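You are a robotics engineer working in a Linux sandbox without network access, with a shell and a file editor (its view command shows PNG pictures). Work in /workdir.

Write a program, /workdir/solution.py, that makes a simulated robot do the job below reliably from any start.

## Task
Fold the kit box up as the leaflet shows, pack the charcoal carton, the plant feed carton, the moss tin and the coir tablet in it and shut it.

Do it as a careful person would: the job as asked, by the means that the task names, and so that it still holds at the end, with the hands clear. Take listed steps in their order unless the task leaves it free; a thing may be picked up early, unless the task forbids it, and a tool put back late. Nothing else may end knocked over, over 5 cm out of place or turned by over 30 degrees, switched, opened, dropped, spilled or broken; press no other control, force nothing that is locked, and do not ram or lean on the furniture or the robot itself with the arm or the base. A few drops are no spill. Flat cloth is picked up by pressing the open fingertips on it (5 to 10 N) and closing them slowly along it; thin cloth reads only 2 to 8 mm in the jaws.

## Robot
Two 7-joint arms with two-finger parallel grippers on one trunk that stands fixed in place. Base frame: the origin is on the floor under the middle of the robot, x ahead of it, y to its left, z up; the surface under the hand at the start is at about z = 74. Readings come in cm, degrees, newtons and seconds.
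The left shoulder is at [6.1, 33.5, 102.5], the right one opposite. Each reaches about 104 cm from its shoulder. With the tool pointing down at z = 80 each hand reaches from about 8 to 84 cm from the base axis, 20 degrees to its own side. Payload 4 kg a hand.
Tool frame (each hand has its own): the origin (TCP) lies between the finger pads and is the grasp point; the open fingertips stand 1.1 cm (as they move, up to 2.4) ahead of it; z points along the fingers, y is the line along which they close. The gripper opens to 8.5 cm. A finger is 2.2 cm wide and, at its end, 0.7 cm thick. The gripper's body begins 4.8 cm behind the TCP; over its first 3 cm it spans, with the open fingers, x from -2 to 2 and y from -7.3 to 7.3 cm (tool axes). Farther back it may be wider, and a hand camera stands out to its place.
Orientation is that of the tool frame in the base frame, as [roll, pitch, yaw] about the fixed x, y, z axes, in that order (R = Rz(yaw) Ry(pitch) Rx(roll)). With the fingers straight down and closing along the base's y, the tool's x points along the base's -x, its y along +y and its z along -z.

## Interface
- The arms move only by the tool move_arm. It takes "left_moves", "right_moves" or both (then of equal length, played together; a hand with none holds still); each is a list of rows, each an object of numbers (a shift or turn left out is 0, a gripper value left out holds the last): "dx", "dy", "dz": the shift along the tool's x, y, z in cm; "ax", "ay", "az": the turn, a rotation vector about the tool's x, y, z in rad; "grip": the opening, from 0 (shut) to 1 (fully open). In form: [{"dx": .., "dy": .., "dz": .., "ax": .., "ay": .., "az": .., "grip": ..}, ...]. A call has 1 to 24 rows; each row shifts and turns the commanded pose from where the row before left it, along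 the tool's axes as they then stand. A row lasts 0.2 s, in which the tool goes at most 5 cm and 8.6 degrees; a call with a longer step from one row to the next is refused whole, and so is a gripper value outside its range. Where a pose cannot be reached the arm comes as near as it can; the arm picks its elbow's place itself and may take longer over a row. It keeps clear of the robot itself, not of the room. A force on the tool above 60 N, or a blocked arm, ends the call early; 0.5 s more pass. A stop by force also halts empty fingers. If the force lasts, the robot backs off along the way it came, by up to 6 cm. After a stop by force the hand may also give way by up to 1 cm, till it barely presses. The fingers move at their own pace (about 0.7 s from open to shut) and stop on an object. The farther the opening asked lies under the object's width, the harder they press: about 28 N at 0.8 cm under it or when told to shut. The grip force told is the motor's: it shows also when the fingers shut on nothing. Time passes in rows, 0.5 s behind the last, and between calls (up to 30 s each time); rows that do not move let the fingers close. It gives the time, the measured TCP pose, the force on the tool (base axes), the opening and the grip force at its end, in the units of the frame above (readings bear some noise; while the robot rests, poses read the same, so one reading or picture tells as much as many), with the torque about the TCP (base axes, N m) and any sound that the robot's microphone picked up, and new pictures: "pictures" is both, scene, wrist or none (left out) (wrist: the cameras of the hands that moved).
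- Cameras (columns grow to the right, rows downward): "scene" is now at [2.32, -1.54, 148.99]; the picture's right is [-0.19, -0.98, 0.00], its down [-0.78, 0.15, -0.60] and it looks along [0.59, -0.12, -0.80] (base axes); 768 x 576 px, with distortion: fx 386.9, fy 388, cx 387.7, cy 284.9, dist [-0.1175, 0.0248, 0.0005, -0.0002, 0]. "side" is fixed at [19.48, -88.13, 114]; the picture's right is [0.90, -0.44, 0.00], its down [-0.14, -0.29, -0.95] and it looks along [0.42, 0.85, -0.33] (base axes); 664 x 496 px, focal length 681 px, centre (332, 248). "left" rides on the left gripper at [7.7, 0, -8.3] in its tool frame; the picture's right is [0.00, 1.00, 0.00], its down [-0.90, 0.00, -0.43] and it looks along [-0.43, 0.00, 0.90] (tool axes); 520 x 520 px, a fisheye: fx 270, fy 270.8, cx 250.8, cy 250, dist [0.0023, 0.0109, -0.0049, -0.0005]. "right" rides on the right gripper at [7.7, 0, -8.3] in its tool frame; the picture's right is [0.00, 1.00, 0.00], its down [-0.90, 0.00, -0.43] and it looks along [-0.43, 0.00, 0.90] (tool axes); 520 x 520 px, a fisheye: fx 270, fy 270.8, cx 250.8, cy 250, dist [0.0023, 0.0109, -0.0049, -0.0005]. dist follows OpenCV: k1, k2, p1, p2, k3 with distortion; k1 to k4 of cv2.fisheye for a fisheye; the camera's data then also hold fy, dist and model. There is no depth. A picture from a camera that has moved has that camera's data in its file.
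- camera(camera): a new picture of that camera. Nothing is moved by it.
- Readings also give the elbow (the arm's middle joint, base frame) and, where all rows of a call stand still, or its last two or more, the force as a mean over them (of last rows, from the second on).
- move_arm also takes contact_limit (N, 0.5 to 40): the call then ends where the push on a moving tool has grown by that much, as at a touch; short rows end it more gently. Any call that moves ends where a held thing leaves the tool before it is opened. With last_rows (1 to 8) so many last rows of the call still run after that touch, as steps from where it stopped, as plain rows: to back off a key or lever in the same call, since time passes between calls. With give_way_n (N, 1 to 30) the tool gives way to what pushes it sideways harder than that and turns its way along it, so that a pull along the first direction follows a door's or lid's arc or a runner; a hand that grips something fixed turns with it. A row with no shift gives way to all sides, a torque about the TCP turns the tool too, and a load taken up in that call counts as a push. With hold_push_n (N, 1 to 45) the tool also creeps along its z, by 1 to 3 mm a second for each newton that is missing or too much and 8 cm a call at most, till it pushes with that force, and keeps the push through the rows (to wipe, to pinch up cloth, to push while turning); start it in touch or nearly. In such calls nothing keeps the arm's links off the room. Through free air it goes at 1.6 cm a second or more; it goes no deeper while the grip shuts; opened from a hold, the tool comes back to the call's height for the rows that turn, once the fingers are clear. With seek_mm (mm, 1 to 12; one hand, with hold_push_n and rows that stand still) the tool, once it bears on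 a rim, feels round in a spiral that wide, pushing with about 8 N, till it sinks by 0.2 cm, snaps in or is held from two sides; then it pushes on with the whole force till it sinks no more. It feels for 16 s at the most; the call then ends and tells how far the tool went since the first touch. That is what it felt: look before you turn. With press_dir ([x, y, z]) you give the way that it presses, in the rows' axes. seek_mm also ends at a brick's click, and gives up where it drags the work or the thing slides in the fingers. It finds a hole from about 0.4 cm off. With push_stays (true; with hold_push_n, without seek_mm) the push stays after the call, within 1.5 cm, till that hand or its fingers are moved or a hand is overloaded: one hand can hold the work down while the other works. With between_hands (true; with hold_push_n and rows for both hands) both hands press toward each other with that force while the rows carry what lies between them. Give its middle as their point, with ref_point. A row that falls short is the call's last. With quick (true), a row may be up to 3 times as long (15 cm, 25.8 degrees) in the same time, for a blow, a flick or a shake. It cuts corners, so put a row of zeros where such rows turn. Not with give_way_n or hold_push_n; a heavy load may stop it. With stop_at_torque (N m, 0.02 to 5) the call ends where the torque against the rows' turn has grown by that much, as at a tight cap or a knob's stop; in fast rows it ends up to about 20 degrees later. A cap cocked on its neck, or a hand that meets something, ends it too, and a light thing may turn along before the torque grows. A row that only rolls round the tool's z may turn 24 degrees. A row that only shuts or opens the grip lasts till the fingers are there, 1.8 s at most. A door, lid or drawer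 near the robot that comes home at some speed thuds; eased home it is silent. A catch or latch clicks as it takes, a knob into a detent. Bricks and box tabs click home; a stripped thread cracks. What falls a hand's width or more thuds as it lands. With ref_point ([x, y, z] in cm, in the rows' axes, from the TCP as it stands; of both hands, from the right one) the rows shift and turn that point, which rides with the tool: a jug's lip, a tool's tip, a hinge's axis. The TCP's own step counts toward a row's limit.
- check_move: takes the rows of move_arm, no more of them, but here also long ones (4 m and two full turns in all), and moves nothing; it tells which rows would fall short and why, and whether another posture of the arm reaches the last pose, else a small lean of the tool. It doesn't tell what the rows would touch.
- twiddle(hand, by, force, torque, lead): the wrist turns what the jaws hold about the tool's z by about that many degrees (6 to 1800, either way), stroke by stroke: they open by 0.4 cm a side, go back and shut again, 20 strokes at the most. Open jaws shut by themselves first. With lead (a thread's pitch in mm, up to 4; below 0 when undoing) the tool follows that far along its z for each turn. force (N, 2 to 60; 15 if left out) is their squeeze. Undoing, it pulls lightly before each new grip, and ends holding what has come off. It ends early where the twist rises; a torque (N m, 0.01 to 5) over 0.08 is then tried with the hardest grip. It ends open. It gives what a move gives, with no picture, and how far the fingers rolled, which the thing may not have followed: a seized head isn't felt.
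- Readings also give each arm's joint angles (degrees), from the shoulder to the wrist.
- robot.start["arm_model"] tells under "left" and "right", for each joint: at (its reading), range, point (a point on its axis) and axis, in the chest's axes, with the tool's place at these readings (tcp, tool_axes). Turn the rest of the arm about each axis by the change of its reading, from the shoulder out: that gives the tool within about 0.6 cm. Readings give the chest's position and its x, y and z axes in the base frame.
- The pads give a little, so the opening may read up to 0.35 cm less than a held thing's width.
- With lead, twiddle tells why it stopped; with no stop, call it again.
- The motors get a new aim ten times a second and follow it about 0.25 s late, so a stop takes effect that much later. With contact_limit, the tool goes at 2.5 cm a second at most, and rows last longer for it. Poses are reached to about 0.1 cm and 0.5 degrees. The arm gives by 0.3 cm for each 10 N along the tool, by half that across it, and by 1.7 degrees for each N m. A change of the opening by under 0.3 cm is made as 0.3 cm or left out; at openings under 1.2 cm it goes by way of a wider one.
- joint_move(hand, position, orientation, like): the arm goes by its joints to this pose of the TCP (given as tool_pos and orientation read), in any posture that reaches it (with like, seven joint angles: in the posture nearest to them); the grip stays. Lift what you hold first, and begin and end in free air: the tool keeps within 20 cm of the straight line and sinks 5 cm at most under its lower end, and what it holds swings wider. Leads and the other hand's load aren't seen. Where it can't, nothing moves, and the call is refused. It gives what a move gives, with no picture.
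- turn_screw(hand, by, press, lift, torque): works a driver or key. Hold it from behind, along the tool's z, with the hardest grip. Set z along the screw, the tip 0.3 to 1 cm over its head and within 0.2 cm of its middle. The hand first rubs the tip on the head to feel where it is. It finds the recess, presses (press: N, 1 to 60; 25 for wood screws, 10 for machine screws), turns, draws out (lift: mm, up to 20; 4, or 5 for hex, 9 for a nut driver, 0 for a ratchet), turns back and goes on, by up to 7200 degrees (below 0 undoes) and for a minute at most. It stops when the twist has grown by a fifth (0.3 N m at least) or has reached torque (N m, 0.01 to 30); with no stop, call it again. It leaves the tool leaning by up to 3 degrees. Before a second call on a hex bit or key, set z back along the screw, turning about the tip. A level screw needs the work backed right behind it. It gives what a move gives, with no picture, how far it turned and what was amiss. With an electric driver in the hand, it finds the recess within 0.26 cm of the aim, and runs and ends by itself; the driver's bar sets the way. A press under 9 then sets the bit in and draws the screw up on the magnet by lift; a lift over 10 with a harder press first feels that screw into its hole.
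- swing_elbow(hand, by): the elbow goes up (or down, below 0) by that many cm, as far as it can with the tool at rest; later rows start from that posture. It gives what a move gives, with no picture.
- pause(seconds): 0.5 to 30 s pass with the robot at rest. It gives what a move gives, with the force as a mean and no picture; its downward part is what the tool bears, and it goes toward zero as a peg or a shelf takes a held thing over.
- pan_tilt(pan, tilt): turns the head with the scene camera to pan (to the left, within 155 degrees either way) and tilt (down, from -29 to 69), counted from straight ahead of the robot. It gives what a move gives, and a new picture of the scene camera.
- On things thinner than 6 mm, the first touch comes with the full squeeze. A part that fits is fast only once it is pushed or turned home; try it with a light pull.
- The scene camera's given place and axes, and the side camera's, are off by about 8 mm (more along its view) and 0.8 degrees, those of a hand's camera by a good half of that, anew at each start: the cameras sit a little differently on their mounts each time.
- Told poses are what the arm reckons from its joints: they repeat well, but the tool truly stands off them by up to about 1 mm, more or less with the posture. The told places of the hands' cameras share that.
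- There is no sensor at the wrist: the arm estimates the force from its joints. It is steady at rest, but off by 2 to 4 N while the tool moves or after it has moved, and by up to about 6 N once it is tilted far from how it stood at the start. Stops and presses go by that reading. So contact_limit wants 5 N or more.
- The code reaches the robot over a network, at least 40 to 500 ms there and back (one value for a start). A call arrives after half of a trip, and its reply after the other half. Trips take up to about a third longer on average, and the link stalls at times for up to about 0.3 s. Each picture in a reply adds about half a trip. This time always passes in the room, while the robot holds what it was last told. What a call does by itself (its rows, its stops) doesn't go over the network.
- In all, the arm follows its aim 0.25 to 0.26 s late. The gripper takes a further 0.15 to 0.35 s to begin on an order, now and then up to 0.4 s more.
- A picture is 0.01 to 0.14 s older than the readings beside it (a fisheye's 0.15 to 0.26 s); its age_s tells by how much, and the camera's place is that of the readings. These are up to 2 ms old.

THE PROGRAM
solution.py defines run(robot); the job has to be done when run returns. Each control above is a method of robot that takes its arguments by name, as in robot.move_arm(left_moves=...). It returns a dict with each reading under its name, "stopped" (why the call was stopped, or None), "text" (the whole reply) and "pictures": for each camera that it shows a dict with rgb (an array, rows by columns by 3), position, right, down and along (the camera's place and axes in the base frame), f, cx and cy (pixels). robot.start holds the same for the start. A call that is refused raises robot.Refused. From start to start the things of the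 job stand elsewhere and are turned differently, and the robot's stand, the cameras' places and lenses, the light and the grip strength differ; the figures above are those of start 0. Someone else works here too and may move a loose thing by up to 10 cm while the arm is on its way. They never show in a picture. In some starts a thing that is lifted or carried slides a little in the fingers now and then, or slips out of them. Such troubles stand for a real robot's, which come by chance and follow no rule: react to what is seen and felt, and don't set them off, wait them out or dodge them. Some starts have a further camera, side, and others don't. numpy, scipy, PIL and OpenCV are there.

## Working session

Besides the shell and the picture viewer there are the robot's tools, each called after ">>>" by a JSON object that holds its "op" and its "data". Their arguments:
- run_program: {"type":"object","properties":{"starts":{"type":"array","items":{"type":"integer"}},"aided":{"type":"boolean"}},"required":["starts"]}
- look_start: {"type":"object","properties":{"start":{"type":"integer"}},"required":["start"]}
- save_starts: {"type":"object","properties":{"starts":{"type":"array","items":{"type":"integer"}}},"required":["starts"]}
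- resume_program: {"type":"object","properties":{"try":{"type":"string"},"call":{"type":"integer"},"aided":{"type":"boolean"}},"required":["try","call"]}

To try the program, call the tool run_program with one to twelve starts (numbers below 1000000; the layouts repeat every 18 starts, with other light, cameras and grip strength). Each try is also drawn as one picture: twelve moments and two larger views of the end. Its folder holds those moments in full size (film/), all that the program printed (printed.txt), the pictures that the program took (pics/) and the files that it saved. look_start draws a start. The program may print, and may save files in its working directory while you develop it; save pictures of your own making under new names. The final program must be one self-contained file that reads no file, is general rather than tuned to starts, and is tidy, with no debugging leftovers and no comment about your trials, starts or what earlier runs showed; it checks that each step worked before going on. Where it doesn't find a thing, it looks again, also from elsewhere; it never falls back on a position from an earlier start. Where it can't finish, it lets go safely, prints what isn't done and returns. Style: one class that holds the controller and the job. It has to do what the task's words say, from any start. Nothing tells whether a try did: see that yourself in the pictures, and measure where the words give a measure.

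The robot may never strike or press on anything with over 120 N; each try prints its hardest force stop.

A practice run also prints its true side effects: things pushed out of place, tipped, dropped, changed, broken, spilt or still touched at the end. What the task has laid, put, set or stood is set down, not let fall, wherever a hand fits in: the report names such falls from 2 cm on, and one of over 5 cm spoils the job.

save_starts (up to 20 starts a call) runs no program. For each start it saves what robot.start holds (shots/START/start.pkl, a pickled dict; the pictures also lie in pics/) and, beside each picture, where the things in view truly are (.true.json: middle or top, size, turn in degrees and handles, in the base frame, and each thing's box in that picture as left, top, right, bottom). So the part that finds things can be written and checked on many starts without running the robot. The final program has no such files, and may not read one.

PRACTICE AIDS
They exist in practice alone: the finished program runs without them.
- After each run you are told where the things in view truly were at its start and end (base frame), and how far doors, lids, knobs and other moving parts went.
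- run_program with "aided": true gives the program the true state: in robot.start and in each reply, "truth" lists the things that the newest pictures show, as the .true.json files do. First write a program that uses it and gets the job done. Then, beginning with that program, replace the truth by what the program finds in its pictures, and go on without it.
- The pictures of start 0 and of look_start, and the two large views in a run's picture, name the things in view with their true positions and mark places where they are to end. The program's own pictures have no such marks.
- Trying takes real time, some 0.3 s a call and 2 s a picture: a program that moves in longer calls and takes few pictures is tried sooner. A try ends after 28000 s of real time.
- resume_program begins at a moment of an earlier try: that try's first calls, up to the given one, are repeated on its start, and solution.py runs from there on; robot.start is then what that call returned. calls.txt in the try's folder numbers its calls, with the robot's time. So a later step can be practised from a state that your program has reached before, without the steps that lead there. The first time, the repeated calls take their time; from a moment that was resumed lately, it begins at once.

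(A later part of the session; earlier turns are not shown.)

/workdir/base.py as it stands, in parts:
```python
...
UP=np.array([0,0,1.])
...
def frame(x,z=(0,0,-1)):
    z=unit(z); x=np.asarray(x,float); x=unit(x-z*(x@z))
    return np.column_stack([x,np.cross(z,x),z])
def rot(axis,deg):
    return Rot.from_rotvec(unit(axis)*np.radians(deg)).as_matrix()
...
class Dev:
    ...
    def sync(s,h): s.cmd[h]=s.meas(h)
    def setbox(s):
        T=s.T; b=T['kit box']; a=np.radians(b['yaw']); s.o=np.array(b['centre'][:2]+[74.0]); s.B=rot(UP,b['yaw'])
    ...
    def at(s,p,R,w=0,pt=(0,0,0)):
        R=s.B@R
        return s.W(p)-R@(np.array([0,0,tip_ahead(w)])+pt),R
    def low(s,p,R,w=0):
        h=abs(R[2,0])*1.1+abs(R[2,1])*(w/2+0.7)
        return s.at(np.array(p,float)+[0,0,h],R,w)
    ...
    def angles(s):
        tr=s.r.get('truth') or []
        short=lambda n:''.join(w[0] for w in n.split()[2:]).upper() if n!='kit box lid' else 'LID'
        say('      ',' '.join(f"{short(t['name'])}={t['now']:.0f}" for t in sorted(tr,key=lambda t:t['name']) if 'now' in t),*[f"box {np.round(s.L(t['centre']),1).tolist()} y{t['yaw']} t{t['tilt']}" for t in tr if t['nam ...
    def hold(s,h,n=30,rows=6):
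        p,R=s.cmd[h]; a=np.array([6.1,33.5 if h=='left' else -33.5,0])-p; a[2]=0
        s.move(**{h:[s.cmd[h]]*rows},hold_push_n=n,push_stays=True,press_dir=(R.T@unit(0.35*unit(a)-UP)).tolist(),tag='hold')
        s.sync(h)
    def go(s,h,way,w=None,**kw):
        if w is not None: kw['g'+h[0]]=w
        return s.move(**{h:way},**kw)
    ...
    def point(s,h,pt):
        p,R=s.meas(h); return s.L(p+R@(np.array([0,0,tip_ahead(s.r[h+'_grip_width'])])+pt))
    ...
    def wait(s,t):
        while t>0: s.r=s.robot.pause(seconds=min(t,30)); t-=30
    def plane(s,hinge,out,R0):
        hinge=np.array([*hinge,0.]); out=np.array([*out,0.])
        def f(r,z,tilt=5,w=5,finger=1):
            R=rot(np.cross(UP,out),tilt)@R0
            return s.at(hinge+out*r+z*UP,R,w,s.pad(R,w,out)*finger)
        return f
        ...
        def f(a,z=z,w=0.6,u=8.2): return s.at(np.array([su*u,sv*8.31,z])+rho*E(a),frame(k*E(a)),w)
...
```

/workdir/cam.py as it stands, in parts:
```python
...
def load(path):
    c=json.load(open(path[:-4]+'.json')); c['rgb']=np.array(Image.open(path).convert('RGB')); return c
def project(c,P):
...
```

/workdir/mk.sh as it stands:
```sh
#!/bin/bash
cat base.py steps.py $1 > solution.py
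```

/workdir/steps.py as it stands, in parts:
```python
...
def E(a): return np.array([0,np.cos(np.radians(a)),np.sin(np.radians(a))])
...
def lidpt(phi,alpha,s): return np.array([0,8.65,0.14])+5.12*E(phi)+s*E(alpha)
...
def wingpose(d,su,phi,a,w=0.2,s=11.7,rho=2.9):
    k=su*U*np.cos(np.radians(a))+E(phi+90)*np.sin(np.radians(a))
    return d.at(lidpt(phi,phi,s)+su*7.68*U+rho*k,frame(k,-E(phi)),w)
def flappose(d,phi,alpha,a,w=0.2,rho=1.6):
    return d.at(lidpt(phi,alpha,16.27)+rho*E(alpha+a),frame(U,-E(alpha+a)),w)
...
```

```bash
cd /workdir; ./lg 024 | sed 's/ LBE=[0-9]*//; s/ RBE=[0-9]*//; s/ [LR]FE=[0-9]*//g; s/ [LR]S=[0-9]*//g; s/ [FI]W=[0-9]*//g; s/ WT=[0-9]*//' | cut -c1-300
```

```text
       box [0.0, 0.0, 0.1] y0.0 t0
284s : Fl[2, -2, 40] R [0.01, -8.3, 8.95] w3.5 e0.05/0 Fr[0, -1, 1]
285s : Fl[2, -1, 40] R [0.04, -8.26, 1.44] w3.5 e0.16/0 Fr[-1, 0, -1]
287s pinch: Fl[2, -2, 40] R [-0.0, -8.38, 1.32] w1.0 e0.07/0 Fr[-2, 0, -2]
288s unpin: L [-0.49, -0.19, 5.47] w0.0 e1.87/1 Fl[-1, -1, 1] Fr[-1, -1, -1]
290s : L [-4.0, 15.88, 24.01] w0.0 e0.12/0 Fl[1, 0, 1] Fr[0, -1, 3]
297s L pre: L [-10.59, 30.55, 16.07] w5.0 e0.07/0 Fl[-2, 0, 4] Fr[0, -1, 1]
299s tilt: Fl[-2, 0, 4] R [-0.02, -8.83, 1.42] w1.0 e0.05/0 Fr[0, 0, -2]
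       box [0.0, -0.7, 3.3] y0.0 t21
301s in: L [-10.59, 22.93, 12.98] w5.0 e0.02/0 Fl[-1, 0, 3] Fr[0, 0, -2]
303s pinch wing: L [-10.57, 22.87, 12.96] w0.3 e0.05/0 Fl[-1, 0, 5] Fr[-1, 0, -2]
       box [0.0, -0.6, 3.4] y0.0 t22
305s untilt: L [-10.57, 24.37, 6.43] w0.3 e0.12/0 Fl[-1, 3, 2] R [0.05, -8.26, 1.33] w1.0 e0.44/0 Fr[-1, -4, 6]
       LID=7 box [0.0, 0.1, 0.3] y0.0 t1
309s raise: L [-10.58, 8.48, 17.05] w0.3 e0.14/0 Fl[0, 0, 0] Fr[-1, -4, 6]
       BW=87 LID=4 box [0.0, 0.1, 0.2] y1.0 t0
315s lower: L [-10.55, 18.61, 13.7] w0.3 e0.10/0 Fl[-1, -1, 1] Fr[0, -2, 5]
       box [0.1, 0.1, 0.1] y0.0 t0
319s wing: L [-7.09, 16.27, 15.46] w0.3 e0.10/0 Fl[-2, -1, 1] Fr[1, -2, 5]
       LLW=100 box [0.1, 0.1, 0.2] y0.0 t0
326s wing back: L [-9.21, 16.64, 15.18] w0.3 e0.09/0 Fl[0, 0, 1] Fr[2, 0, 2]
       LLW=57 box [0.1, 0.2, 0.2] y0.0 t0
328s wing off: L [-9.21, 23.83, 25.2] w2.5 e0.09/0 Fl[-1, 0, 1] Fr[1, 0, 1]
       LLW=56 box [0.1, 0.2, 0.1] y0.0 t0
332s : L [10.67, 25.21, 22.82] w4.0 e0.12/1 Fl[-2, 1, 0] Fr[0, -2, 5]
334s in: L [10.59, 18.5, 13.81] w4.0 e0.06/1 Fl[-1, 1, 1] Fr[1, 0, 4]
       box [0.1, 0.2, 0.2] y0.0 t0
336s pinch wing: L [10.62, 18.57, 13.82] w0.0 e0.07/1 Fl[-1, -1, 0] Fr[0, -2, 6]
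       box [0.1, 0.2, 0.2] y0.0 t0
340s wing: L [7.11, 16.21, 15.53] w0.0 e0.13/1 Fl[-4, 0, 2] Fr[-1, -2, 4]
       box [0.1, 0.2, 0.2] y0.0 t0
346s wing back: L [9.21, 16.53, 15.31] w0.0 e0.13/1 Fl[-3, 0, 3] Fr[0, -1, 5]
       box [0.0, 0.1, 0.2] y0.0 t0
349s wing off: L [9.15, 23.78, 25.24] w2.5 e0.16/1 Fl[0, 0, 2] Fr[1, -1, 4]
       BW=32 box [0.0, 0.1, 0.1] y0.0 t0
351s : L [-0.07, 26.04, 23.97] w4.0 e0.15/0 Fl[-2, -1, 1] Fr[0, 0, 6]
352s : L [-0.03, 22.05, 18.69] w4.0 e0.12/0 Fl[-1, -2, 1] Fr[0, 0, 8]
354s pinch flap: L [-0.05, 22.1, 18.74] w0.0 e0.08/0 Fl[-1, -2, 0] Fr[1, 1, 7]
       LLW=56 box [0.0, 0.1, 0.2] y0.0 t0
357s R off: Fl[-1, 0, 0] R [-0.04, -24.92, 15.09] w3.0 e0.10/0 Fr[0, -2, -2]
       BW=32 LLW=56 box [0.0, 0.1, 0.1] y0.0 t0
362s flap: L [0.05, 23.85, 13.95] w0.0 e0.19/0 Fl[3, -1, 5] Fr[-1, -2, -2]
       BW=32 LLW=56 box [0.0, 0.1, 0.1] y0.0 t0
369s flap back: L [-0.03, 20.27, 18.79] w0.0 e0.07/0 Fl[2, 0, 3] Fr[-1, -2, -2]
       BW=32 LLW=56 box [0.0, 0.1, 0.1] y0.0 t0
371s flap off: L [0.0, 16.2, 24.97] w2.5 e0.05/0 Fl[1, 0, 2] Fr[0, -2, -2]
       LLW=56 box [0.0, 0.1, 0.1] y0.0 t0
```

```bash
cd /workdir && cat >> steps.py <<'E'
def wing2(d,su,ph,wing):
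    d.go('left',[wingpose(d,su,ph,0,5,s=23)],w=5); d.sync('left')
    d.go('left',[wingpose(d,su,ph,0,5,s=s) for s in (18,14,11.7)],tag='in')
    d.go('left',[wingpose(d,su,ph,0)]*4,w=0,tag='pinch wing')
    d.go('left',[wingpose(d,su,ph,a) for a in np.linspace(0,wing,int(wing/7))],tag='wing',pictures='scene'); d.wait(3)
    d.go('left',[wingpose(d,su,ph,a) for a in np.linspace(wing,wing*0.57,8)],tag='wing back')
    d.go('left',[wingpose(d,su,ph,wing*0.57,2.5,s=s) for s in (11.7,11.7,11.7,15,19,24)],w=2.5,tag='wing off',pictures='scene')
def flapfold(d,ph,flap):
    R0=frame([1,0,0]); f=lambda z,w:d.at([0,-8.31,z],R0,w)
    d.go('left',flappose(d,ph,ph,0,5,8),w=5); d.sync('left')
    d.go('left',[flappose(d,ph,ph,0,5,r) for r in (5,1.6)]); d.go('left',[flappose(d,ph,ph,0)]*4,w=0,tag='pinch flap')
    d.go('right',[f(1.3,3)]*3+[f(9,3),d.at([0,-25,15],R0)],w=3,tag='R off')
    P=lambda t,w=0.2,r=1.6:flappose(d,ph-5*t,ph-10*t,flap*t,w,r)
    d.go('left',[P(t) for t in np.linspace(0,1,17)],tag='flap',pictures='scene'); d.wait(4)
    Q=lambda t,w=0.2,r=1.6:flappose(d,ph-5+5*t,ph-10+10*t,flap*(1-0.42*t),w,r)
    d.go('left',[Q(t) for t in np.linspace(0,1,8)],tag='flap back')
    d.go('left',[Q(1,2.5,r) for r in (1.6,1.6,1.6,5,9)],w=2.5,tag='flap off',pictures='both')
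def shut(d,ph):
    R0=frame([1,0,0]); d.setbox()
    H=lambda lean:rot(U,lean)@R0
    d.go('right',[d.low([0,-7.8,12],H(45)),d.low([0,-7.8,5.6],H(45))],w=0,tag='R top'); d.hold('right',22)
    g=d.plane((0,8.65),(0,1),R0)
    def B(phi,rho,w=3.6,e=20):
        p=rho*E(phi)+E(phi-90)*(0.135+0.7*np.cos(np.radians(phi-e)))
        return g(p[1],p[2]+0.14,90-e,w,-1)
    d.go('left',[g(28,24,50,3.6,-1),B(ph-6,26)],w=3.6); d.sync('left')
    d.go('left',[B(ph-6,22),B(ph-5,19)]+[B(a,r) for a,r in ((40,18),(48,16),(55,13.5),(62,11),(70,8.5),(78,7.5),(86,7.3),(93,7.3))],tag='push up',pictures='scene')
    A=np.array([0.05,3.9])
    def cup(al,s,**kw):
        k=(lidpt(90,al,s)+0.135*E(al-90))[1:]-[8.65,0]-A; w=np.linalg.norm(k)
        for _ in range(2):
            if not d.go('left',g(*A,np.degrees(np.arctan2(k[1],-k[0])),w,1),w=w,tag=f'cup {al}',pictures='scene',**kw): break
    cup(118,2.6); cup(128,4.5); cup(138,6); cup(148,7)
    d.go('right',[d.low([0,-10,6.6],H(45)),d.low([0,-13,7],H(60))],tag='R out'); d.sync('right')
    cup(160,7.3)
    def Fp(al,a):
        p=lidpt(90,al,16.27)+3.7*E(al+a)+0.135*E(al+a-90)+[0,-0.35,-0.6]
        return d.at(p,H(60))
    d.go('right',[Fp(160,a) for a in (55,70,80,90,100,108)],tag='flap in',pictures='both')
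    cup(168,7.3); cup(172,7.3)
    d.go('right',[d.low([0,-12,8],H(60)),d.low([0,-9,13],H(45)),d.low([0,-5,11],H(30))],tag='R over',pictures='both'); d.sync('right')
    d.go('right',[d.low([0,-5,z],H(30)) for z in (9,8,7,6.3,5.7,5.2,4.8,4.8)],tag='press',pictures='both')
    d.wait(3)
    d.go('left',[g(2.5,6.5,30,8.3,1),g(8,14,30,8.3,1)],tag='L off',pictures='scene')
    d.go('right',d.low([0,-8,14],H(30)),tag='R off',pictures='both')
    for i in range(2): d.wait(6); d.go('right',d.cmd['right'],pictures='scene')
E
cat > e4.py <<'E'
def run(robot):
    d=Dev(robot); d.setbox(); d.angles(); d.grip['right']=0; wing2(d,1,33,100); flapfold(d,33,122); shut(d,32)
E
cat > lg2 <<'E'
#!/bin/bash
./lg $1 | sed 's/ LBE=[0-9]*//; s/ RBE=[0-9]*//; s/ [LR]FE=[0-9]*//g; s/ [FI]W=[0-9]*//g; s/ WT=[0-9]*//' | cut -c1-${2:-260}
E
chmod +x lg2; ./mk.sh e4.py; grep -n " 328\.\| 327\." runs/024_start27/calls.txt
```

```text
134:134 328.2 s move_arm
```

>>> {"op": "resume_program", "data": {"try": "024_start27", "call": 134, "aided": true}}

```text
start 27: the program ran to its end; ended at 426 s after 37 calls; force stops 0; side effects: none; picture: runs/025_start27/film.png
truly, at the start (base frame, cm): kit box middle [48.0, 14.9, 74.1], turned 0.0 degrees; charcoal carton middle [57.2, -17.0, 75.0], turned 52.0 degrees; kit box inside top [48.0, 15.1, 74.3], turned 0.0 degrees; plant feed carton middle [67.8, -2.1, 75.0], turned 29.0 degrees; moss tin middle [39.6, -15.4, 75.0], turned -25.0 degrees; coir tablet middle [53.9, -8.9, 74.9], turned -6.0 degrees; kit box right side middle [58.7, 14.9, 74.1], turned to -0.0 degrees (shut 90.0, open 0.0); kit box back wall middle [48.0, 26.1, 74.1], turned to -0.0 degrees (shut 90.0, open 0.0); kit box right back ear middle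 [58.7, 26.1, 74.1], turned to 0.0 degrees (shut 90.0, open 0.0); kit box front wall middle [48.1, 3.7, 74.1], turned to -0.0 degrees (shut 90.0, open 0.0); kit box left side middle [37.3, 14.8, 74.1], turned to -0.0 degrees (shut 90.0, open 0.0); kit box right front ear middle [58.8, 3.7, 74.1], turned to -0.0 degrees (shut 90.0, open 0.0); kit box left back ear middle [37.3, 26.0, 74.1], turned to 0.0 degrees (shut 90.0, open 0.0); kit box wall top middle [48.1, 0.8, 74.1], turned to -0.0 degrees (shut 90.0, open 0.0); kit box left front ear middle [37.4, 3.6, 74.1], turned to -0.0 degrees (shut 90.0, open 0.0); kit box lid middle [47.9, 36.8, 74.1], turned to 0.0 degrees (shut 90.0, open 0.0)
truly, at the end (base frame, cm): kit box middle [47.0, 0.9, 74.1], turned 0.0 degrees; charcoal carton middle [57.2, -17.0, 75.0], turned 52.0 degrees; kit box inside top [47.0, 1.0, 74.3], turned 0.0 degrees; plant feed carton middle [67.8, -2.1, 75.0], turned 29.0 degrees; moss tin middle [39.6, -15.4, 75.0], turned -25.0 degrees; coir tablet middle [53.9, -10.1, 74.9], turned -9.0 degrees; kit box lid flap middle [46.9, 19.0, 93.9], turned to 69.4 degrees (shut 90.0, open 0.0); kit box lid middle [46.9, 16.8, 85.0], turned to 19.2 degrees (shut 90.0, open 0.0); kit box right lid wing middle [55.7, 15.6, 86.0], turned to 54.2 degrees (shut 90.0, open 0.0); kit box left lid wing middle [38.0, 15.4, 86.0], turned to 54.4 degrees (shut 90.0, open 0.0); kit box right back ear middle [52.3, 9.4, 76.7], turned to 86.3 degrees (shut 90.0, open 0.0); kit box left back ear middle [41.6, 9.3, 76.7], turned to 86.4 degrees (shut 90.0, open 0.0); kit box back wall middle [46.9, 11.4, 75.9], turned to 44.4 degrees (shut 90.0, open 0.0); kit box right side middle [55.2, 0.9, 76.7], turned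 to 89.6 degrees (shut 90.0, open 0.0); kit box left side middle [38.8, 0.8, 76.7], turned to 89.7 degrees (shut 90.0, open 0.0); kit box wall top middle [47.1, -7.5, 79.2], turned to 91.9 degrees (shut 90.0, open 0.0)
truly, parts that move: kit box right side turns from 90 (shut) to 0 (open) degrees: -0 at the start, -0 to 90.2 on the way, 89.6 at the end; kit box back wall turns from 90 (shut) to 0 (open) degrees: -0 at the start, -0 to 90.5 on the way, 44.4 at the end; kit box right back ear turns from 90 (shut) to 0 (open) degrees: 0 at the start, 0 to 90.7 on the way, 86.3 at the end; kit box front wall turns from 90 (shut) to 0 (open) degrees: -0 at the start, -0 to 90.5 on the way, 89.4 at the end; kit box left side turns from 90 (shut) to 0 (open) degrees: -0 at the start, -0 to 90.2 on the way, 89.7 at the end; kit box right front ear turns from 90 (shut) to 0 (open) degrees: -0 at the start, -0 to 90.1 on the way, 89.6 at the end; kit box left back ear turns from 90 (shut) to 0 (open) degrees: 0 at the start, 0 to 90.7 on the way, 86.4 at the end; kit box wall top turns from 90 (shut) to 0 (open) degrees: -0 at the start, -0 to 93.3 on the way, 91.9 at the end
```

```bash
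cd /workdir; ./lg2 025
```

```text
       LLW=56 LS=90 RS=90 box [0.0, 0.0, 0.1] y0.0 t0
332s : L [10.56, 32.19, 15.37] w5.0 e0.11/0 Fl[-2, 0, 1] Fr[-1, -2, 7]
334s in: L [10.62, 22.81, 9.3] w5.0 e0.06/0 Fl[-1, 2, 2] Fr[-2, -2, 6]
336s pinch wing: L [10.63, 22.75, 9.25] w0.3 e0.06/0 Fl[-1, -2, 0] Fr[0, -2, 6]
339s wing: L [7.17, 21.29, 11.61] w0.3 e0.12/0 Fl[0, 1, 3] Fr[1, -2, 6]
       LLW=56 LS=90 LID=2 RLW=99 RS=90 box [-0.1, 0.0, 0.1] y0.0 t0
345s wing back: L [9.26, 21.47, 11.27] w0.3 e0.08/0 Fl[-2, -1, 2] Fr[0, -2, 5]
348s wing off: L [9.3, 31.76, 18.04] w2.5 e0.04/0 Fl[0, -1, 2] Fr[-1, -2, 6]
       LS=90 RLW=56 RS=90 box [0.0, 0.0, 0.1] y0.0 t0
350s : L [-0.05, 33.3, 16.16] w5.0 e0.06/0 Fl[-2, 1, 2] Fr[-1, -2, 7]
351s : L [-0.01, 28.02, 12.58] w5.0 e0.12/0 Fl[-1, 0, 1] Fr[0, -2, 5]
354s pinch flap: L [0.01, 27.94, 12.63] w0.3 e0.03/0 Fl[0, 0, 2] Fr[-1, -1, 7]
356s R off: Fl[-1, 0, 2] R [0.06, -25.16, 14.75] w3.0 e0.35/0 Fr[0, 0, -1]
361s flap: L [-0.07, 26.84, 9.79] w0.3 e0.07/0 Fl[3, -1, 6] Fr[0, 0, -1]
       BW=28 LLW=56 LF=120 RLW=56 box [0.1, 0.0, 1.0] y0.0 t5
368s flap back: L [-0.07, 26.19, 13.33] w0.3 e0.07/0 Fl[1, -3, 1] Fr[0, 0, -1]
370s flap off: L [-0.06, 24.48, 20.5] w2.5 e0.08/0 Fl[0, -1, 1] Fr[0, 1, -1]
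       BW=33 LLW=56 LF=70 RLW=56 box [-0.2, -0.1, 0.1] y0.0 t0
373s R top: Fl[0, -1, 1] R [0.0, -7.86, 5.73] w0.0 e0.36/0 Fr[1, 0, -1]
375s hold: Fl[0, -1, 1] R [-0.03, -8.0, 5.53] w0.0 e0.64/1 Fr[3, 2, 21]
378s : L [0.02, 33.06, 9.13] w3.6 e0.08/0 Fl[-2, 0, 3] Fr[2, 0, 22]
382s push up: L [0.1, 9.22, 5.71] w3.6 e0.10/0 Fl[-3, 1, 4] Fr[1, -1, 22]
       BW=90 LID=3 RLW=56 box [0.0, 0.0, 0.3] y0.0 t1
383s cup 118: L [0.21, 8.41, 5.75] w3.9 e0.35/0 Fl[-2, 6, 5] Fr[1, -2, 23]
       BW=90 LID=16 RLW=56 box [0.0, -0.1, 0.4] y0.0 t2
385s cup 128: L [0.23, 7.58, 6.35] w6.0 e0.29/0 Fl[-1, 4, 2] Fr[0, -3, 23]
       BW=90 LID=25 RLW=56 box [0.0, -0.1, 0.6] y0.0 t3
387s cup 138: L [0.28, 6.72, 6.67] w7.4 e0.31/0 Fl[-3, 3, 3] Fr[0, -4, 23]
       BW=90 LID=28 RLW=56 box [0.0, -0.1, 0.7] y0.0 t4
388s cup 148: L [0.23, 5.94, 6.5] w8.2 e0.27/0 Fl[-2, 2, 2] Fr[1, 0, 23]
       BW=90 LID=45 LF=69 box [0.0, -0.1, 0.4] y0.0 t2
391s R out: Fl[-2, 1, 1] R [-0.4, -13.23, 6.31] w0.0 e1.33/2 Fr[-1, 2, -1]
392s cup 160: L [0.19, 5.26, 5.84] w7.9 e0.20/0 Fl[0, 0, 0] Fr[-1, 2, -2]
       BW=57 LS=90 LID=23 RS=90 box [-0.2, -11.6, 0.1] y0.0 t0
394s flap in: Fl[0, 0, 0] R [-0.03, -7.27, 6.53] w0.0 e0.03/0 Fr[0, 0, -2]
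       BW=56 LS=90 LID=22 RLW=54 RS=90 box [-0.2, -11.9, 0.1] y0.0 t0
395s cup 168: L [0.18, 5.13, 5.37] w7.9 e0.20/0 Fl[-2, -1, 0] Fr[-1, 0, -2]
       BW=57 LS=90 LID=22 RLW=54 RS=90 box [-0.2, -12.7, 0.1] y0.0 t0
397s cup 172: L [0.16, 5.05, 5.02] w7.6 e0.19/0 Fl[-1, 0, 2] Fr[0, 0, -1]
       BW=56 LLW=54 LS=90 LID=22 RLW=54 RS=90 box [-0.2, -13.1, 0.1] y1.0 t0
400s R over: Fl[-2, 0, 2] R [-0.07, -5.04, 11.25] w0.0 e0.12/0 Fr[1, 1, -1]
       BW=55 LLW=54 LS=90 LID=22 LF=69 RLW=54 RS=90 box [-0.2, -13.3, 0.1] y0.0 t0
403s press: Fl[-2, 0, 2] R [0.02, -5.01, 5.17] w0.0 e0.04/0 Fr[0, 2, -2]
       BW=55 LLW=54 LS=90 LID=22 LF=69 RLW=54 RS=90 box [-0.2, -13.4, 0.1] y0.0 t0
409s L off: L [0.17, 12.94, 15.83] w7.6 e0.16/0 Fl[-1, -2, 1] Fr[1, 2, -3]
       BW=44 LLW=54 LS=90 LID=19 LF=69 RLW=54 RS=90 box [-0.2, -13.4, 0.1] y0.0 t0
410s R off: Fl[-1, -2, 1] R [0.04, -8.03, 14.47] w0.0 e0.13/0 Fr[0, 0, 0]
       BW=44 LLW=54 LS=90 LID=19 LF=69 RLW=54 RS=90 box [-0.2, -13.4, 0.1] y0.0 t0
418s : Fl[0, -2, 1] R [0.03, -7.98, 14.43] w0.0 e0.09/0 Fr[0, -1, 1]
       BW=44 LLW=54 LS=90 LID=19 LF=69 RLW=54 RS=90 box [-0.2, -13.4, 0.1] y0.0 t0
426s : Fl[0, -2, 1] R [0.03, -7.98, 14.43] w0.0 e0.09/0 Fr[0, -1, 1]
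       BW=44 LLW=54 LS=90 LID=19 LF=69 RLW=54 RS=90 box [-0.2, -13.4, 0.1] y0.0 t0
```

```bash
cd /workdir
ls runs/025_start27/film runs/025_start27/pics | tr '\n' ' '; grep -n " 370\.\| 369\." runs/025_start27/calls.txt; for n in 0 1 2 3 4 5 6 7 8 9; do ls shots/$n/pics | grep -c side; done | tr '\n' ' '
```

```text
runs/025_start27/film: 00_282s.png 01_315s.png 02_339s.png 03_361s.png 04_382s.png 05_385s.png 06_392s.png 07_395s.png 08_400s.png 09_409s.png 10_418s.png 11_426s.png  runs/025_start27/pics: 172_scene.json 172_scene.png 176_scene.json 176_scene.png 179_scene.json 179_scene.png 184_scene.json 184_scene.png 187_left.json 187_left.png 187_scene.json 187_scene.png 191_scene.json 191_scene.png 192_scene.json 192_scene.png 193_scene.json 193_scene.png 194_scene.json 194_scene.png 195_scene.json 195_scene.png 197_scene.json 197_scene.png 198_right.json 198_right.png 198_scene.json 198_scene.png 199_scene.json 199_scene.png 200_scene.json 200_scene.png 201_right.json 201_right.png 201_scene.json 201_scene.png 202_right.json 202_right.png 202_scene.json 202_scene.png 204_scene.json 204_scene.png 205_right.json 205_right.png 205_scene.json 205_scene.png 207_scene.json 207_scene.png 209_scene.json 209_scene.png 149:149 370.5 s move_arm
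3 3 3 3 3 3 3 3 3 3 
```

View /workdir/runs/025_start27/film.png

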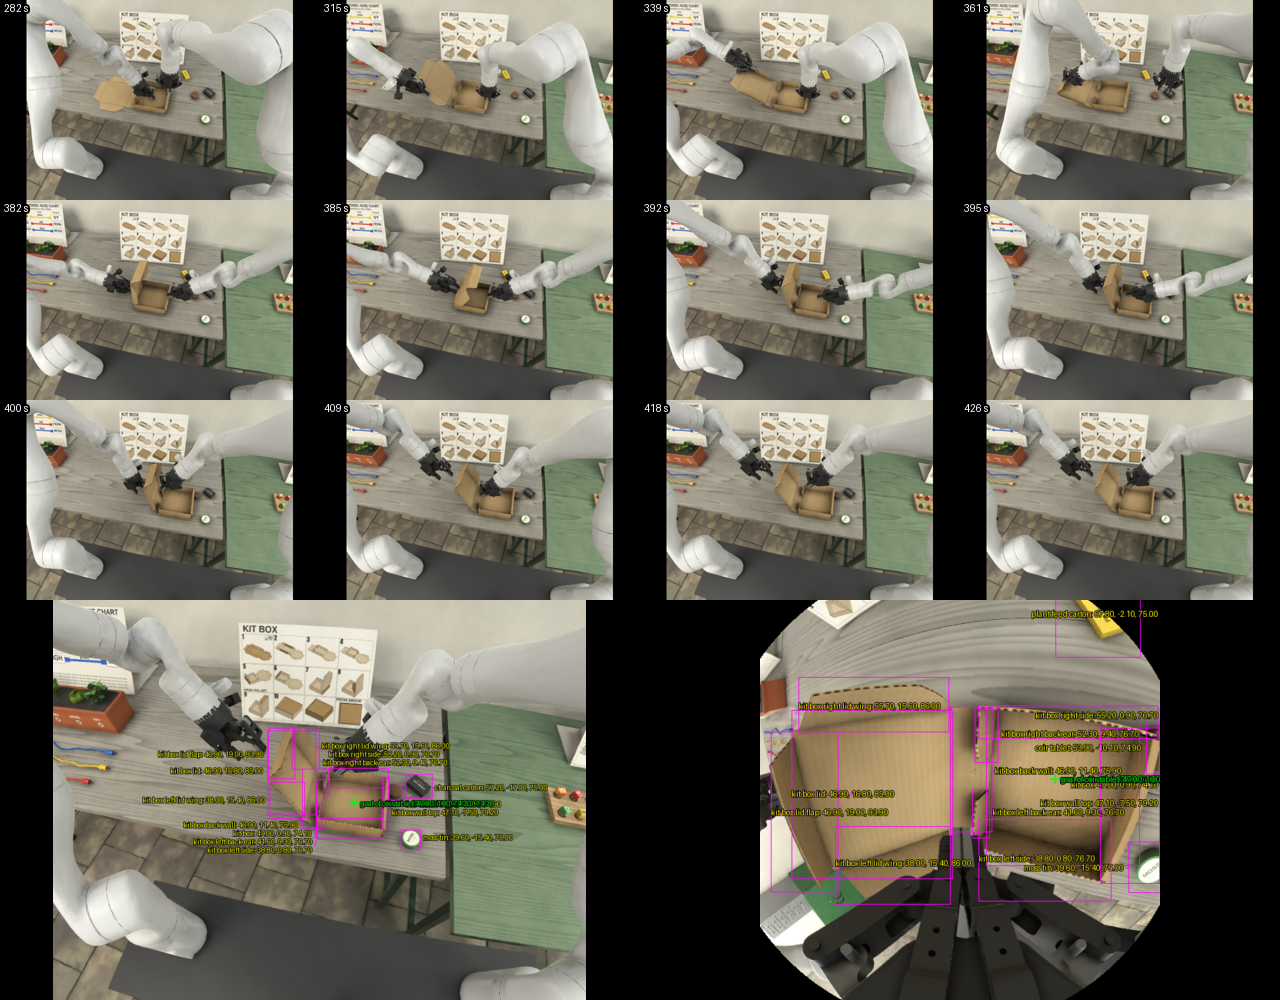

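```bash
cd /workdir && cat > tmp/crop.py <<'E'
import sys,json,numpy as np
sys.path.insert(0,'/workdir')
from cam import *
from PIL import Image
# crop.py run x,y,z half ids...
run=sys.argv[1]; P=np.array(eval(sys.argv[2])); h=int(sys.argv[3]); ims=[]
for n in sys.argv[4:]:
    c=load(f'/workdir/runs/{run}/pics/{n}.png'); u,v=project(c,P)
    ims.append(Image.fromarray(c['rgb']).crop((int(u-h),int(v-h),int(u+h),int(v+h))).resize((360,360),Image.BICUBIC))
k=min(4,len(ims)); o=Image.new('RGB',(360*k,360*((len(ims)+k-1)//k)))
for i,a in enumerate(ims): o.paste(a,(360*(i%k),360*(i//k)))
o.save('/workdir/tmp/v.png')
E
python3 tmp/crop.py 025_start27 47,16,82 75 192_scene 193_scene 194_scene 195_scene
```

```text
(no output)
```

View /workdir/tmp/v.png

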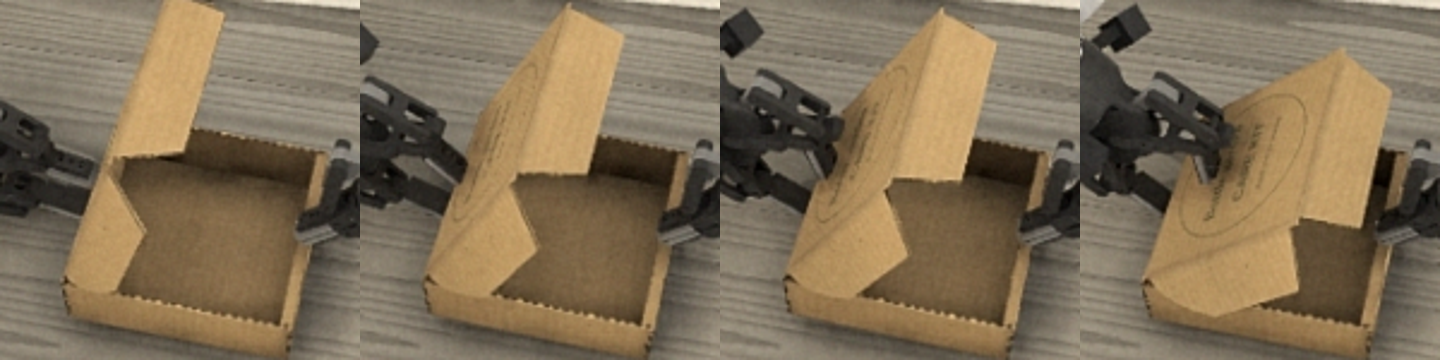

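```bash
cd /workdir && cat >> steps.py <<'E'
def crease(d,h,hinge,out,R0,a1,rho=3.4,wait=5,a0=50):
    hinge=np.array([*hinge,0.]); out=np.array([*out,0.]); pt=np.array([0,-0.7*np.sign(R0[:,1]@out),0])
    f=lambda r,z:d.at(hinge+out*r+z*UP,R0,0,pt)
    def arc(a):
        a=np.radians(a); return rho*np.cos(a)+0.135*np.sin(a),0.14+rho*np.sin(a)-0.135*np.cos(a)
    d.go(h,[f(4.6,8)],w=0); d.sync(h)
    d.go(h,[f(4.6,2.6),f(2,3.0)]+[f(*arc(a)) for a in np.linspace(80,a1,9)],tag='crease')
    c=0
    for k in range(5):
        q=d.point(h,pt)-hinge; now=np.degrees(np.arctan2(q[2]-0.14,q@out))%360+np.degrees(0.135/rho)
        if now>a1-1.5: break
        c+=min(14,1.4*(a1-now)); p=np.array(arc(a1)); n=np.array([-np.sin(np.radians(a1)),np.cos(np.radians(a1))])
        d.go(h,[f(*(p+n*np.radians(c)*rho))]*2,tag=f'over {a1} {now:.0f}')
    d.wait(wait); d.go(h,d.cmd[h],tag=f'finger {now:.0f}',pictures='both')
    d.go(h,[f(*arc(a)) for a in np.linspace(a1,80,8)]+[f(2,8)],tag='back',pictures='scene')
def overfold(d,wing,flap):
    R0=frame([1,0,0]); H=rot(U,33)@R0
    d.go('left',d.at([0,38,22],frame([0,1,0])),w=0)
    d.go('right',[d.low([0,5,14],H),d.low([0,15,9],H)],w=0); d.sync('right')
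    d.go('right',[d.low(np.array([0,8.65,0.3])+9.6*E(a),H) for a in (42,34,26,18,10,1)],step=1.5,tag='lid down',pictures='both'); d.hold('right',32)
    for su in (-1,1): crease(d,'left',(su*7.68,25),(su,0),frame([0,1,0]),wing)
    crease(d,'left',(0,30.05),(0,1),frame([-1,0,0]),flap)
    d.go('left',d.at([0,40,22],frame([-1,0,0])))
    d.go('right',[d.low(np.array([0,8.65,0.3])+9.6*E(a),H) for a in (1,8,16,24,32,40,50)]+[d.low([0,5,14],H)],step=1.5,tag='lid up',pictures='both'); d.sync('right')
def shut2(d,ph):
    R0=frame([1,0,0]); d.setbox()
    H=lambda lean:rot(U,lean)@R0
    d.go('right',[d.low([0,-7.8,12],H(50)),d.low([0,-7.8,5.6],H(50))],w=0,tag='R top'); d.hold('right',22)
    g=d.plane((0,8.65),(0,1),R0)
    def B(phi,rho,w=3.6,e=20):
        p=rho*E(phi)+E(phi-90)*(0.135+0.7*np.cos(np.radians(phi-e)))
        return g(p[1],p[2]+0.14,90-e,w,-1)
    d.go('left',[g(28,24,50,3.6,-1),B(ph-6,26)],w=3.6); d.sync('left')
    d.go('left',[B(ph-6,22),B(ph-5,19)]+[B(a,r) for a,r in ((40,18),(48,16),(55,13.5),(62,11),(70,8.5),(78,7.5),(86,7.3),(93,7.3))],tag='push up',pictures='scene')
    A=np.array([0.05,3.7])
    def cup(al,s,**kw):
        k=(lidpt(90,al,s)+0.135*E(al-90))[1:]-[8.65,0]-A; w=np.linalg.norm(k)
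        for _ in range(2):
            if not d.go('left',g(*A,np.degrees(np.arctan2(k[1],-k[0])),w,1),w=w,tag=f'cup {al}',pictures='scene',**kw): break
    cup(118,2.6); cup(128,4.5); cup(138,6); cup(148,7); cup(158,7.3); cup(166,7.3); cup(174,7.5); cup(182,7.7)
    d.go('right',[d.low([0,-10,8],H(45)),d.low([0,-5,11],H(30))],tag='R over',pictures='both'); d.sync('right')
    d.go('right',[d.low([0,-5,z],H(30)) for z in (9,8,7,6.3,5.7,5.2,4.8,4.8)],tag='press',pictures='both')
    d.wait(3)
    d.go('left',[g(2.5,6.5,30,8.3,1),g(8,14,30,8.3,1)],tag='L off',pictures='scene')
    d.go('right',[d.low([0,-5,z],H(30)) for z in (5.4,6,6.5,7)],tag='R off',pictures='scene')
    d.go('right',d.low([0,-8,14],H(30)),tag='R off',pictures='both')
    for i in range(2): d.wait(6); d.go('right',d.cmd['right'],pictures='scene')
E
cat > e4.py <<'E'
def run(robot):
    d=Dev(robot); d.setbox(); d.angles(); overfold(d,160,172); shut2(d,30)
E
./mk.sh e4.py
```

```text
(no output)
```

>>> {"op": "resume_program", "data": {"try": "025_start27", "call": 149, "aided": true}}

```text
start 27: the program ran to its end; ended at 499 s after 46 calls; force stops 0; side effects: none; picture: runs/026_start27/film.png
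truly, at the start (base frame, cm): kit box middle [48.0, 14.9, 74.1], turned 0.0 degrees; charcoal carton middle [57.2, -17.0, 75.0], turned 52.0 degrees; kit box inside top [48.0, 15.1, 74.3], turned 0.0 degrees; plant feed carton middle [67.8, -2.1, 75.0], turned 29.0 degrees; moss tin middle [39.6, -15.4, 75.0], turned -25.0 degrees; coir tablet middle [53.9, -8.9, 74.9], turned -6.0 degrees; kit box right side middle [58.7, 14.9, 74.1], turned to -0.0 degrees (shut 90.0, open 0.0); kit box back wall middle [48.0, 26.1, 74.1], turned to -0.0 degrees (shut 90.0, open 0.0); kit box right back ear middle [58.7, 26.1, 74.1], turned to 0.0 degrees (shut 90.0, open 0.0); kit box front wall middle [48.1, 3.7, 74.1], turned to -0.0 degrees (shut 90.0, open 0.0); kit box left side middle [37.3, 14.8, 74.1], turned to -0.0 degrees (shut 90.0, open 0.0); kit box right front ear middle [58.8, 3.7, 74.1], turned to -0.0 degrees (shut 90.0, open 0.0); kit box left back ear middle [37.3, 26.0, 74.1], turned to 0.0 degrees (shut 90.0, open 0.0); kit box wall top middle [48.1, 0.8, 74.1], turned to -0.0 degrees (shut 90.0, open 0.0); kit box left front ear middle [37.4, 3.6, 74.1], turned to -0.0 degrees (shut 90.0, open 0.0); kit box lid middle [47.9, 36.8, 74.1], turned to 0.0 degrees (shut 90.0, open 0.0)
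truly, at the end (base frame, cm): kit box middle [46.9, 13.3, 74.1], turned -1.0 degrees; charcoal carton middle [57.2, -17.0, 75.0], turned 52.0 degrees; kit box inside top [46.9, 13.5, 74.3], turned -1.0 degrees; plant feed carton middle [67.8, -2.1, 75.0], turned 29.0 degrees; moss tin middle [39.6, -15.4, 75.0], turned -25.0 degrees; coir tablet middle [53.9, -8.9, 74.9], turned -6.0 degrees; kit box lid middle [46.9, 23.0, 85.9], turned to 55.7 degrees (shut 90.0, open 0.0); kit box lid flap middle [46.9, 18.9, 92.8], turned to 100.7 degrees (shut 90.0, open 0.0); kit box right lid wing middle [54.4, 20.9, 85.7], turned to 95.9 degrees (shut 90.0, open 0.0); kit box left lid wing middle [39.3, 21.1, 85.7], turned to 92.0 degrees (shut 90.0, open 0.0); kit box wall top middle [46.8, 5.0, 79.2], turned to 92.0 degrees (shut 90.0, open 0.0); kit box front wall middle [46.8, 4.6, 76.7], turned to 89.4 degrees (shut 90.0, open 0.0); kit box inner wall middle [46.8, 5.3, 76.7], turned to 87.2 degrees (shut 90.0, open 0.0); kit box back wall middle [47.0, 23.6, 76.1], turned to 50.3 degrees (shut 90.0, open 0.0); kit box left back ear middle [41.6, 21.8, 76.7], turned to 86.8 degrees (shut 90.0, open 0.0); kit box right back ear middle [52.3, 21.7, 76.7], turned to 86.7 degrees (shut 90.0, open 0.0)
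truly, parts that move: kit box right side turns from 90 (shut) to 0 (open) degrees: -0 at the start, -0 to 89.8 on the way, 89.5 at the end; kit box back wall turns from 90 (shut) to 0 (open) degrees: -0 at the start, -0 to 90.6 on the way, 50.3 at the end; kit box right back ear turns from 90 (shut) to 0 (open) degrees: 0 at the start, 0 to 90.2 on the way, 86.7 at the end; kit box front wall turns from 90 (shut) to 0 (open) degrees: -0 at the start, -0 to 90.5 on the way, 89.4 at the end; kit box left side turns from 90 (shut) to 0 (open) degrees: -0 at the start, -0 to 89.9 on the way, 89.6 at the end; kit box right front ear turns from 90 (shut) to 0 (open) degrees: -0 at the start, -0 to 90.1 on the way, 89.6 at the end; kit box left back ear turns from 90 (shut) to 0 (open) degrees: 0 at the start, 0 to 90.3 on the way, 86.8 at the end; kit box wall top turns from 90 (shut) to 0 (open) degrees: -0 at the start, -0 to 93 on the way, 92 at the end
```

```bash
cd /workdir; ./lg2 026 | sed 's/ [LR]S=[0-9]*//g'
```

```text
       BW=33 LLW=56 LF=70 RLW=56 box [0.0, 0.0, 0.1] y0.0 t0
374s : L [0.0, 38.01, 22.07] w0.0 e0.07/0 Fl[0, -1, 2] Fr[0, 1, -1]
377s : Fl[1, -2, 1] R [-0.04, 14.87, 9.35] w0.0 e0.14/0 Fr[-2, 0, -1]
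380s lid down: Fl[1, -2, 1] R [-0.09, 18.36, 0.76] w0.0 e0.16/0 Fr[-1, 0, 0]
       BW=29 LLW=56 LF=70 RLW=56 box [0.0, 1.0, 4.2] y0.0 t28
382s hold: Fl[1, -2, 1] R [-0.16, 18.26, 0.39] w0.0 e0.54/2 Fr[-1, 1, 26]
385s : L [-12.92, 25.09, 8.13] w0.0 e0.16/0 Fl[0, -1, 1] Fr[-2, 1, 33]
388s crease: L [-5.25, 24.95, 1.51] w0.0 e0.09/0 Fl[-3, -2, 5] Fr[-2, 1, 33]
395s finger 159: L [-5.22, 24.95, 1.49] w0.0 e0.07/0 Fl[-2, -2, 4] Fr[-2, 1, 33]
       BW=30 LLW=156 LF=70 RLW=56 box [0.0, 1.2, 4.4] y0.0 t30
398s back: L [-10.36, 24.97, 7.98] w0.0 e0.04/0 Fl[-1, -1, 1] Fr[-2, 1, 33]
       BW=30 LLW=92 LF=70 RLW=56 box [0.0, 1.2, 4.4] y0.0 t30
401s : L [12.86, 24.94, 8.0] w0.0 e0.13/0 Fl[0, -1, 0] Fr[-2, 1, 33]
404s crease: L [5.39, 24.98, 1.66] w0.0 e0.27/0 Fl[3, -2, 6] Fr[-2, 1, 32]
405s over 160 155: L [5.2, 24.97, 1.23] w0.0 e0.19/0 Fl[3, -1, 5] Fr[-2, 1, 33]
412s finger 163: L [5.18, 24.97, 1.19] w0.0 e0.14/0 Fl[3, 0, 5] Fr[-2, 1, 33]
       BW=30 LLW=92 LF=70 RLW=162 box [0.0, 1.2, 4.4] y0.0 t30
415s back: L [10.4, 25.05, 7.96] w0.0 e0.06/0 Fl[0, -2, 1] Fr[-2, 1, 33]
       BW=30 LLW=92 LF=70 RLW=96 box [0.0, 1.2, 4.4] y0.0 t30
423s : L [0.05, 35.38, 8.04] w0.0 e0.07/0 Fl[0, -1, 2] Fr[-2, 1, 33]
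426s crease: L [-0.02, 27.3, 0.77] w0.0 e0.12/0 Fl[0, 0, 4] Fr[-2, 1, 33]
433s finger 172: L [-0.02, 27.31, 0.77] w0.0 e0.11/0 Fl[1, -2, 4] Fr[-2, 1, 33]
       BW=30 LLW=92 LF=170 RLW=96 box [0.0, 1.2, 4.4] y0.0 t30
437s back: L [0.04, 32.67, 7.96] w0.0 e0.11/0 Fl[0, -2, 0] Fr[-2, 1, 33]
       BW=30 LLW=92 LF=101 RLW=96 box [0.0, 1.2, 4.4] y0.0 t30
438s : L [0.02, 39.94, 21.91] w0.0 e0.11/0 Fl[0, -2, 0] Fr[-1, 2, 32]
442s lid up: Fl[0, -2, 1] R [-0.42, 4.38, 11.29] w0.0 e3.13/2 Fr[-2, -1, -2]
       BW=29 box [-0.2, -0.7, 0.1] y0.0 t0
445s R top: Fl[-1, -1, 1] R [-0.0, -7.74, 6.18] w0.0 e0.07/0 Fr[-2, 0, -1]
446s hold: Fl[0, -1, 1] R [-0.08, -7.93, 5.6] w0.0 e0.60/1 Fr[2, 2, 21]
455s : L [0.05, 33.44, 8.31] w3.6 e0.11/0 Fl[-1, -1, 2] Fr[1, 2, 23]
459s push up: L [-0.07, 9.17, 5.72] w3.6 e0.09/0 Fl[-3, 2, 4] Fr[1, 1, 23]
       BW=90 LLW=92 LID=3 RLW=96 box [-0.1, -0.1, 0.3] y0.0 t1
460s cup 118: L [-0.08, 8.29, 5.71] w4.2 e0.18/0 Fl[-1, 7, 4] Fr[0, 0, 24]
       BW=91 LLW=92 LID=18 RLW=96 box [-0.1, -0.1, 0.5] y0.0 t2
462s cup 128: L [-0.05, 7.4, 6.21] w6.1 e0.13/0 Fl[0, 3, 3] Fr[1, -1, 22]
       BW=90 LLW=92 LID=25 RLW=96 box [-0.1, -0.1, 0.5] y0.0 t3
464s cup 138: L [-0.11, 6.62, 6.58] w7.6 e0.12/0 Fl[-3, 1, 3] Fr[0, -1, 22]
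       BW=90 LLW=92 LID=29 RLW=96 box [-0.1, -0.2, 0.6] y0.0 t3
466s cup 148: L [-0.13, 5.74, 6.43] w8.3 e0.15/0 Fl[-1, 3, 2] Fr[1, 0, 22]
       BW=90 LID=50 LF=101 RLW=96 box [-0.1, -0.2, 0.3] y0.0 t1
467s cup 158: L [-0.15, 5.29, 5.92] w8.3 e0.17/0 Fl[-2, 3, 2] Fr[1, 1, 22]
       BW=90 LID=62 LF=101 RLW=96 box [-0.1, -0.2, 0.2] y0.0 t1
468s cup 166: L [-0.11, 5.07, 5.34] w7.9 e0.17/0 Fl[-1, 1, 3] Fr[1, 1, 22]
       BW=90 LID=75 LF=101 RLW=96 box [-0.1, -0.2, 0.2] y0.0 t0
469s cup 174: L [-0.17, 4.85, 4.86] w7.9 e0.20/1 Fl[-2, 0, 3] Fr[0, 2, 22]
       BW=90 LID=83 LF=103 RLW=96 box [-0.1, -0.2, 0.2] y0.0 t0
470s cup 182: L [-0.11, 4.72, 4.28] w7.9 e0.20/0 Fl[0, 0, 2] Fr[0, 2, 22]
       BW=90 LID=92 LF=101 RLW=96 box [-0.1, -0.2, 0.2] y0.0 t0
472s R over: Fl[-2, -1, 1] R [-0.31, -5.26, 9.93] w0.0 e1.44/1 Fr[-1, 1, -2]
       BW=89 LLW=92 LID=93 LF=101 RLW=96 box [-0.1, -0.3, 0.1] y-1.0 t0
475s press: Fl[-2, -1, 1] R [-0.1, -4.95, 5.08] w0.0 e0.12/0 Fr[0, 0, 0]
       BW=89 LLW=92 LID=93 LF=101 RLW=96 box [-0.1, -0.3, 0.1] y-1.0 t0
480s L off: L [-0.11, 12.86, 15.79] w7.8 e0.20/0 Fl[-2, -2, 3] Fr[0, 0, 1]
       BW=89 LLW=92 LID=93 LF=101 RLW=96 box [-0.1, -0.3, 0.1] y-1.0 t0
482s R off: Fl[-1, -2, 3] R [-0.06, -4.93, 7.36] w0.0 e0.08/0 Fr[0, 0, -2]
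       BW=87 LLW=92 LID=86 LF=101 RLW=96 box [-0.1, -0.3, 0.1] y-1.0 t0
483s R off: Fl[-1, -3, 3] R [-0.01, -7.98, 14.34] w0.0 e0.02/0 Fr[0, 1, -1]
       BW=53 LLW=92 LID=56 LF=101 RLW=96 box [-0.1, -0.3, 0.1] y-1.0 t0
491s : Fl[-1, -2, 4] R [-0.01, -7.95, 14.29] w0.0 e0.08/0 Fr[0, 1, 0]
       BW=50 LLW=92 LID=56 LF=101 RLW=96 box [-0.1, -0.3, 0.1] y-1.0 t0
499s : Fl[-1, -3, 4] R [-0.01, -7.95, 14.29] w0.0 e0.08/0 Fr[0, 1, 0]
       BW=50 LLW=92 LID=56 LF=101 RLW=96 box [-0.1, -0.3, 0.1] y-1.0 t0
```

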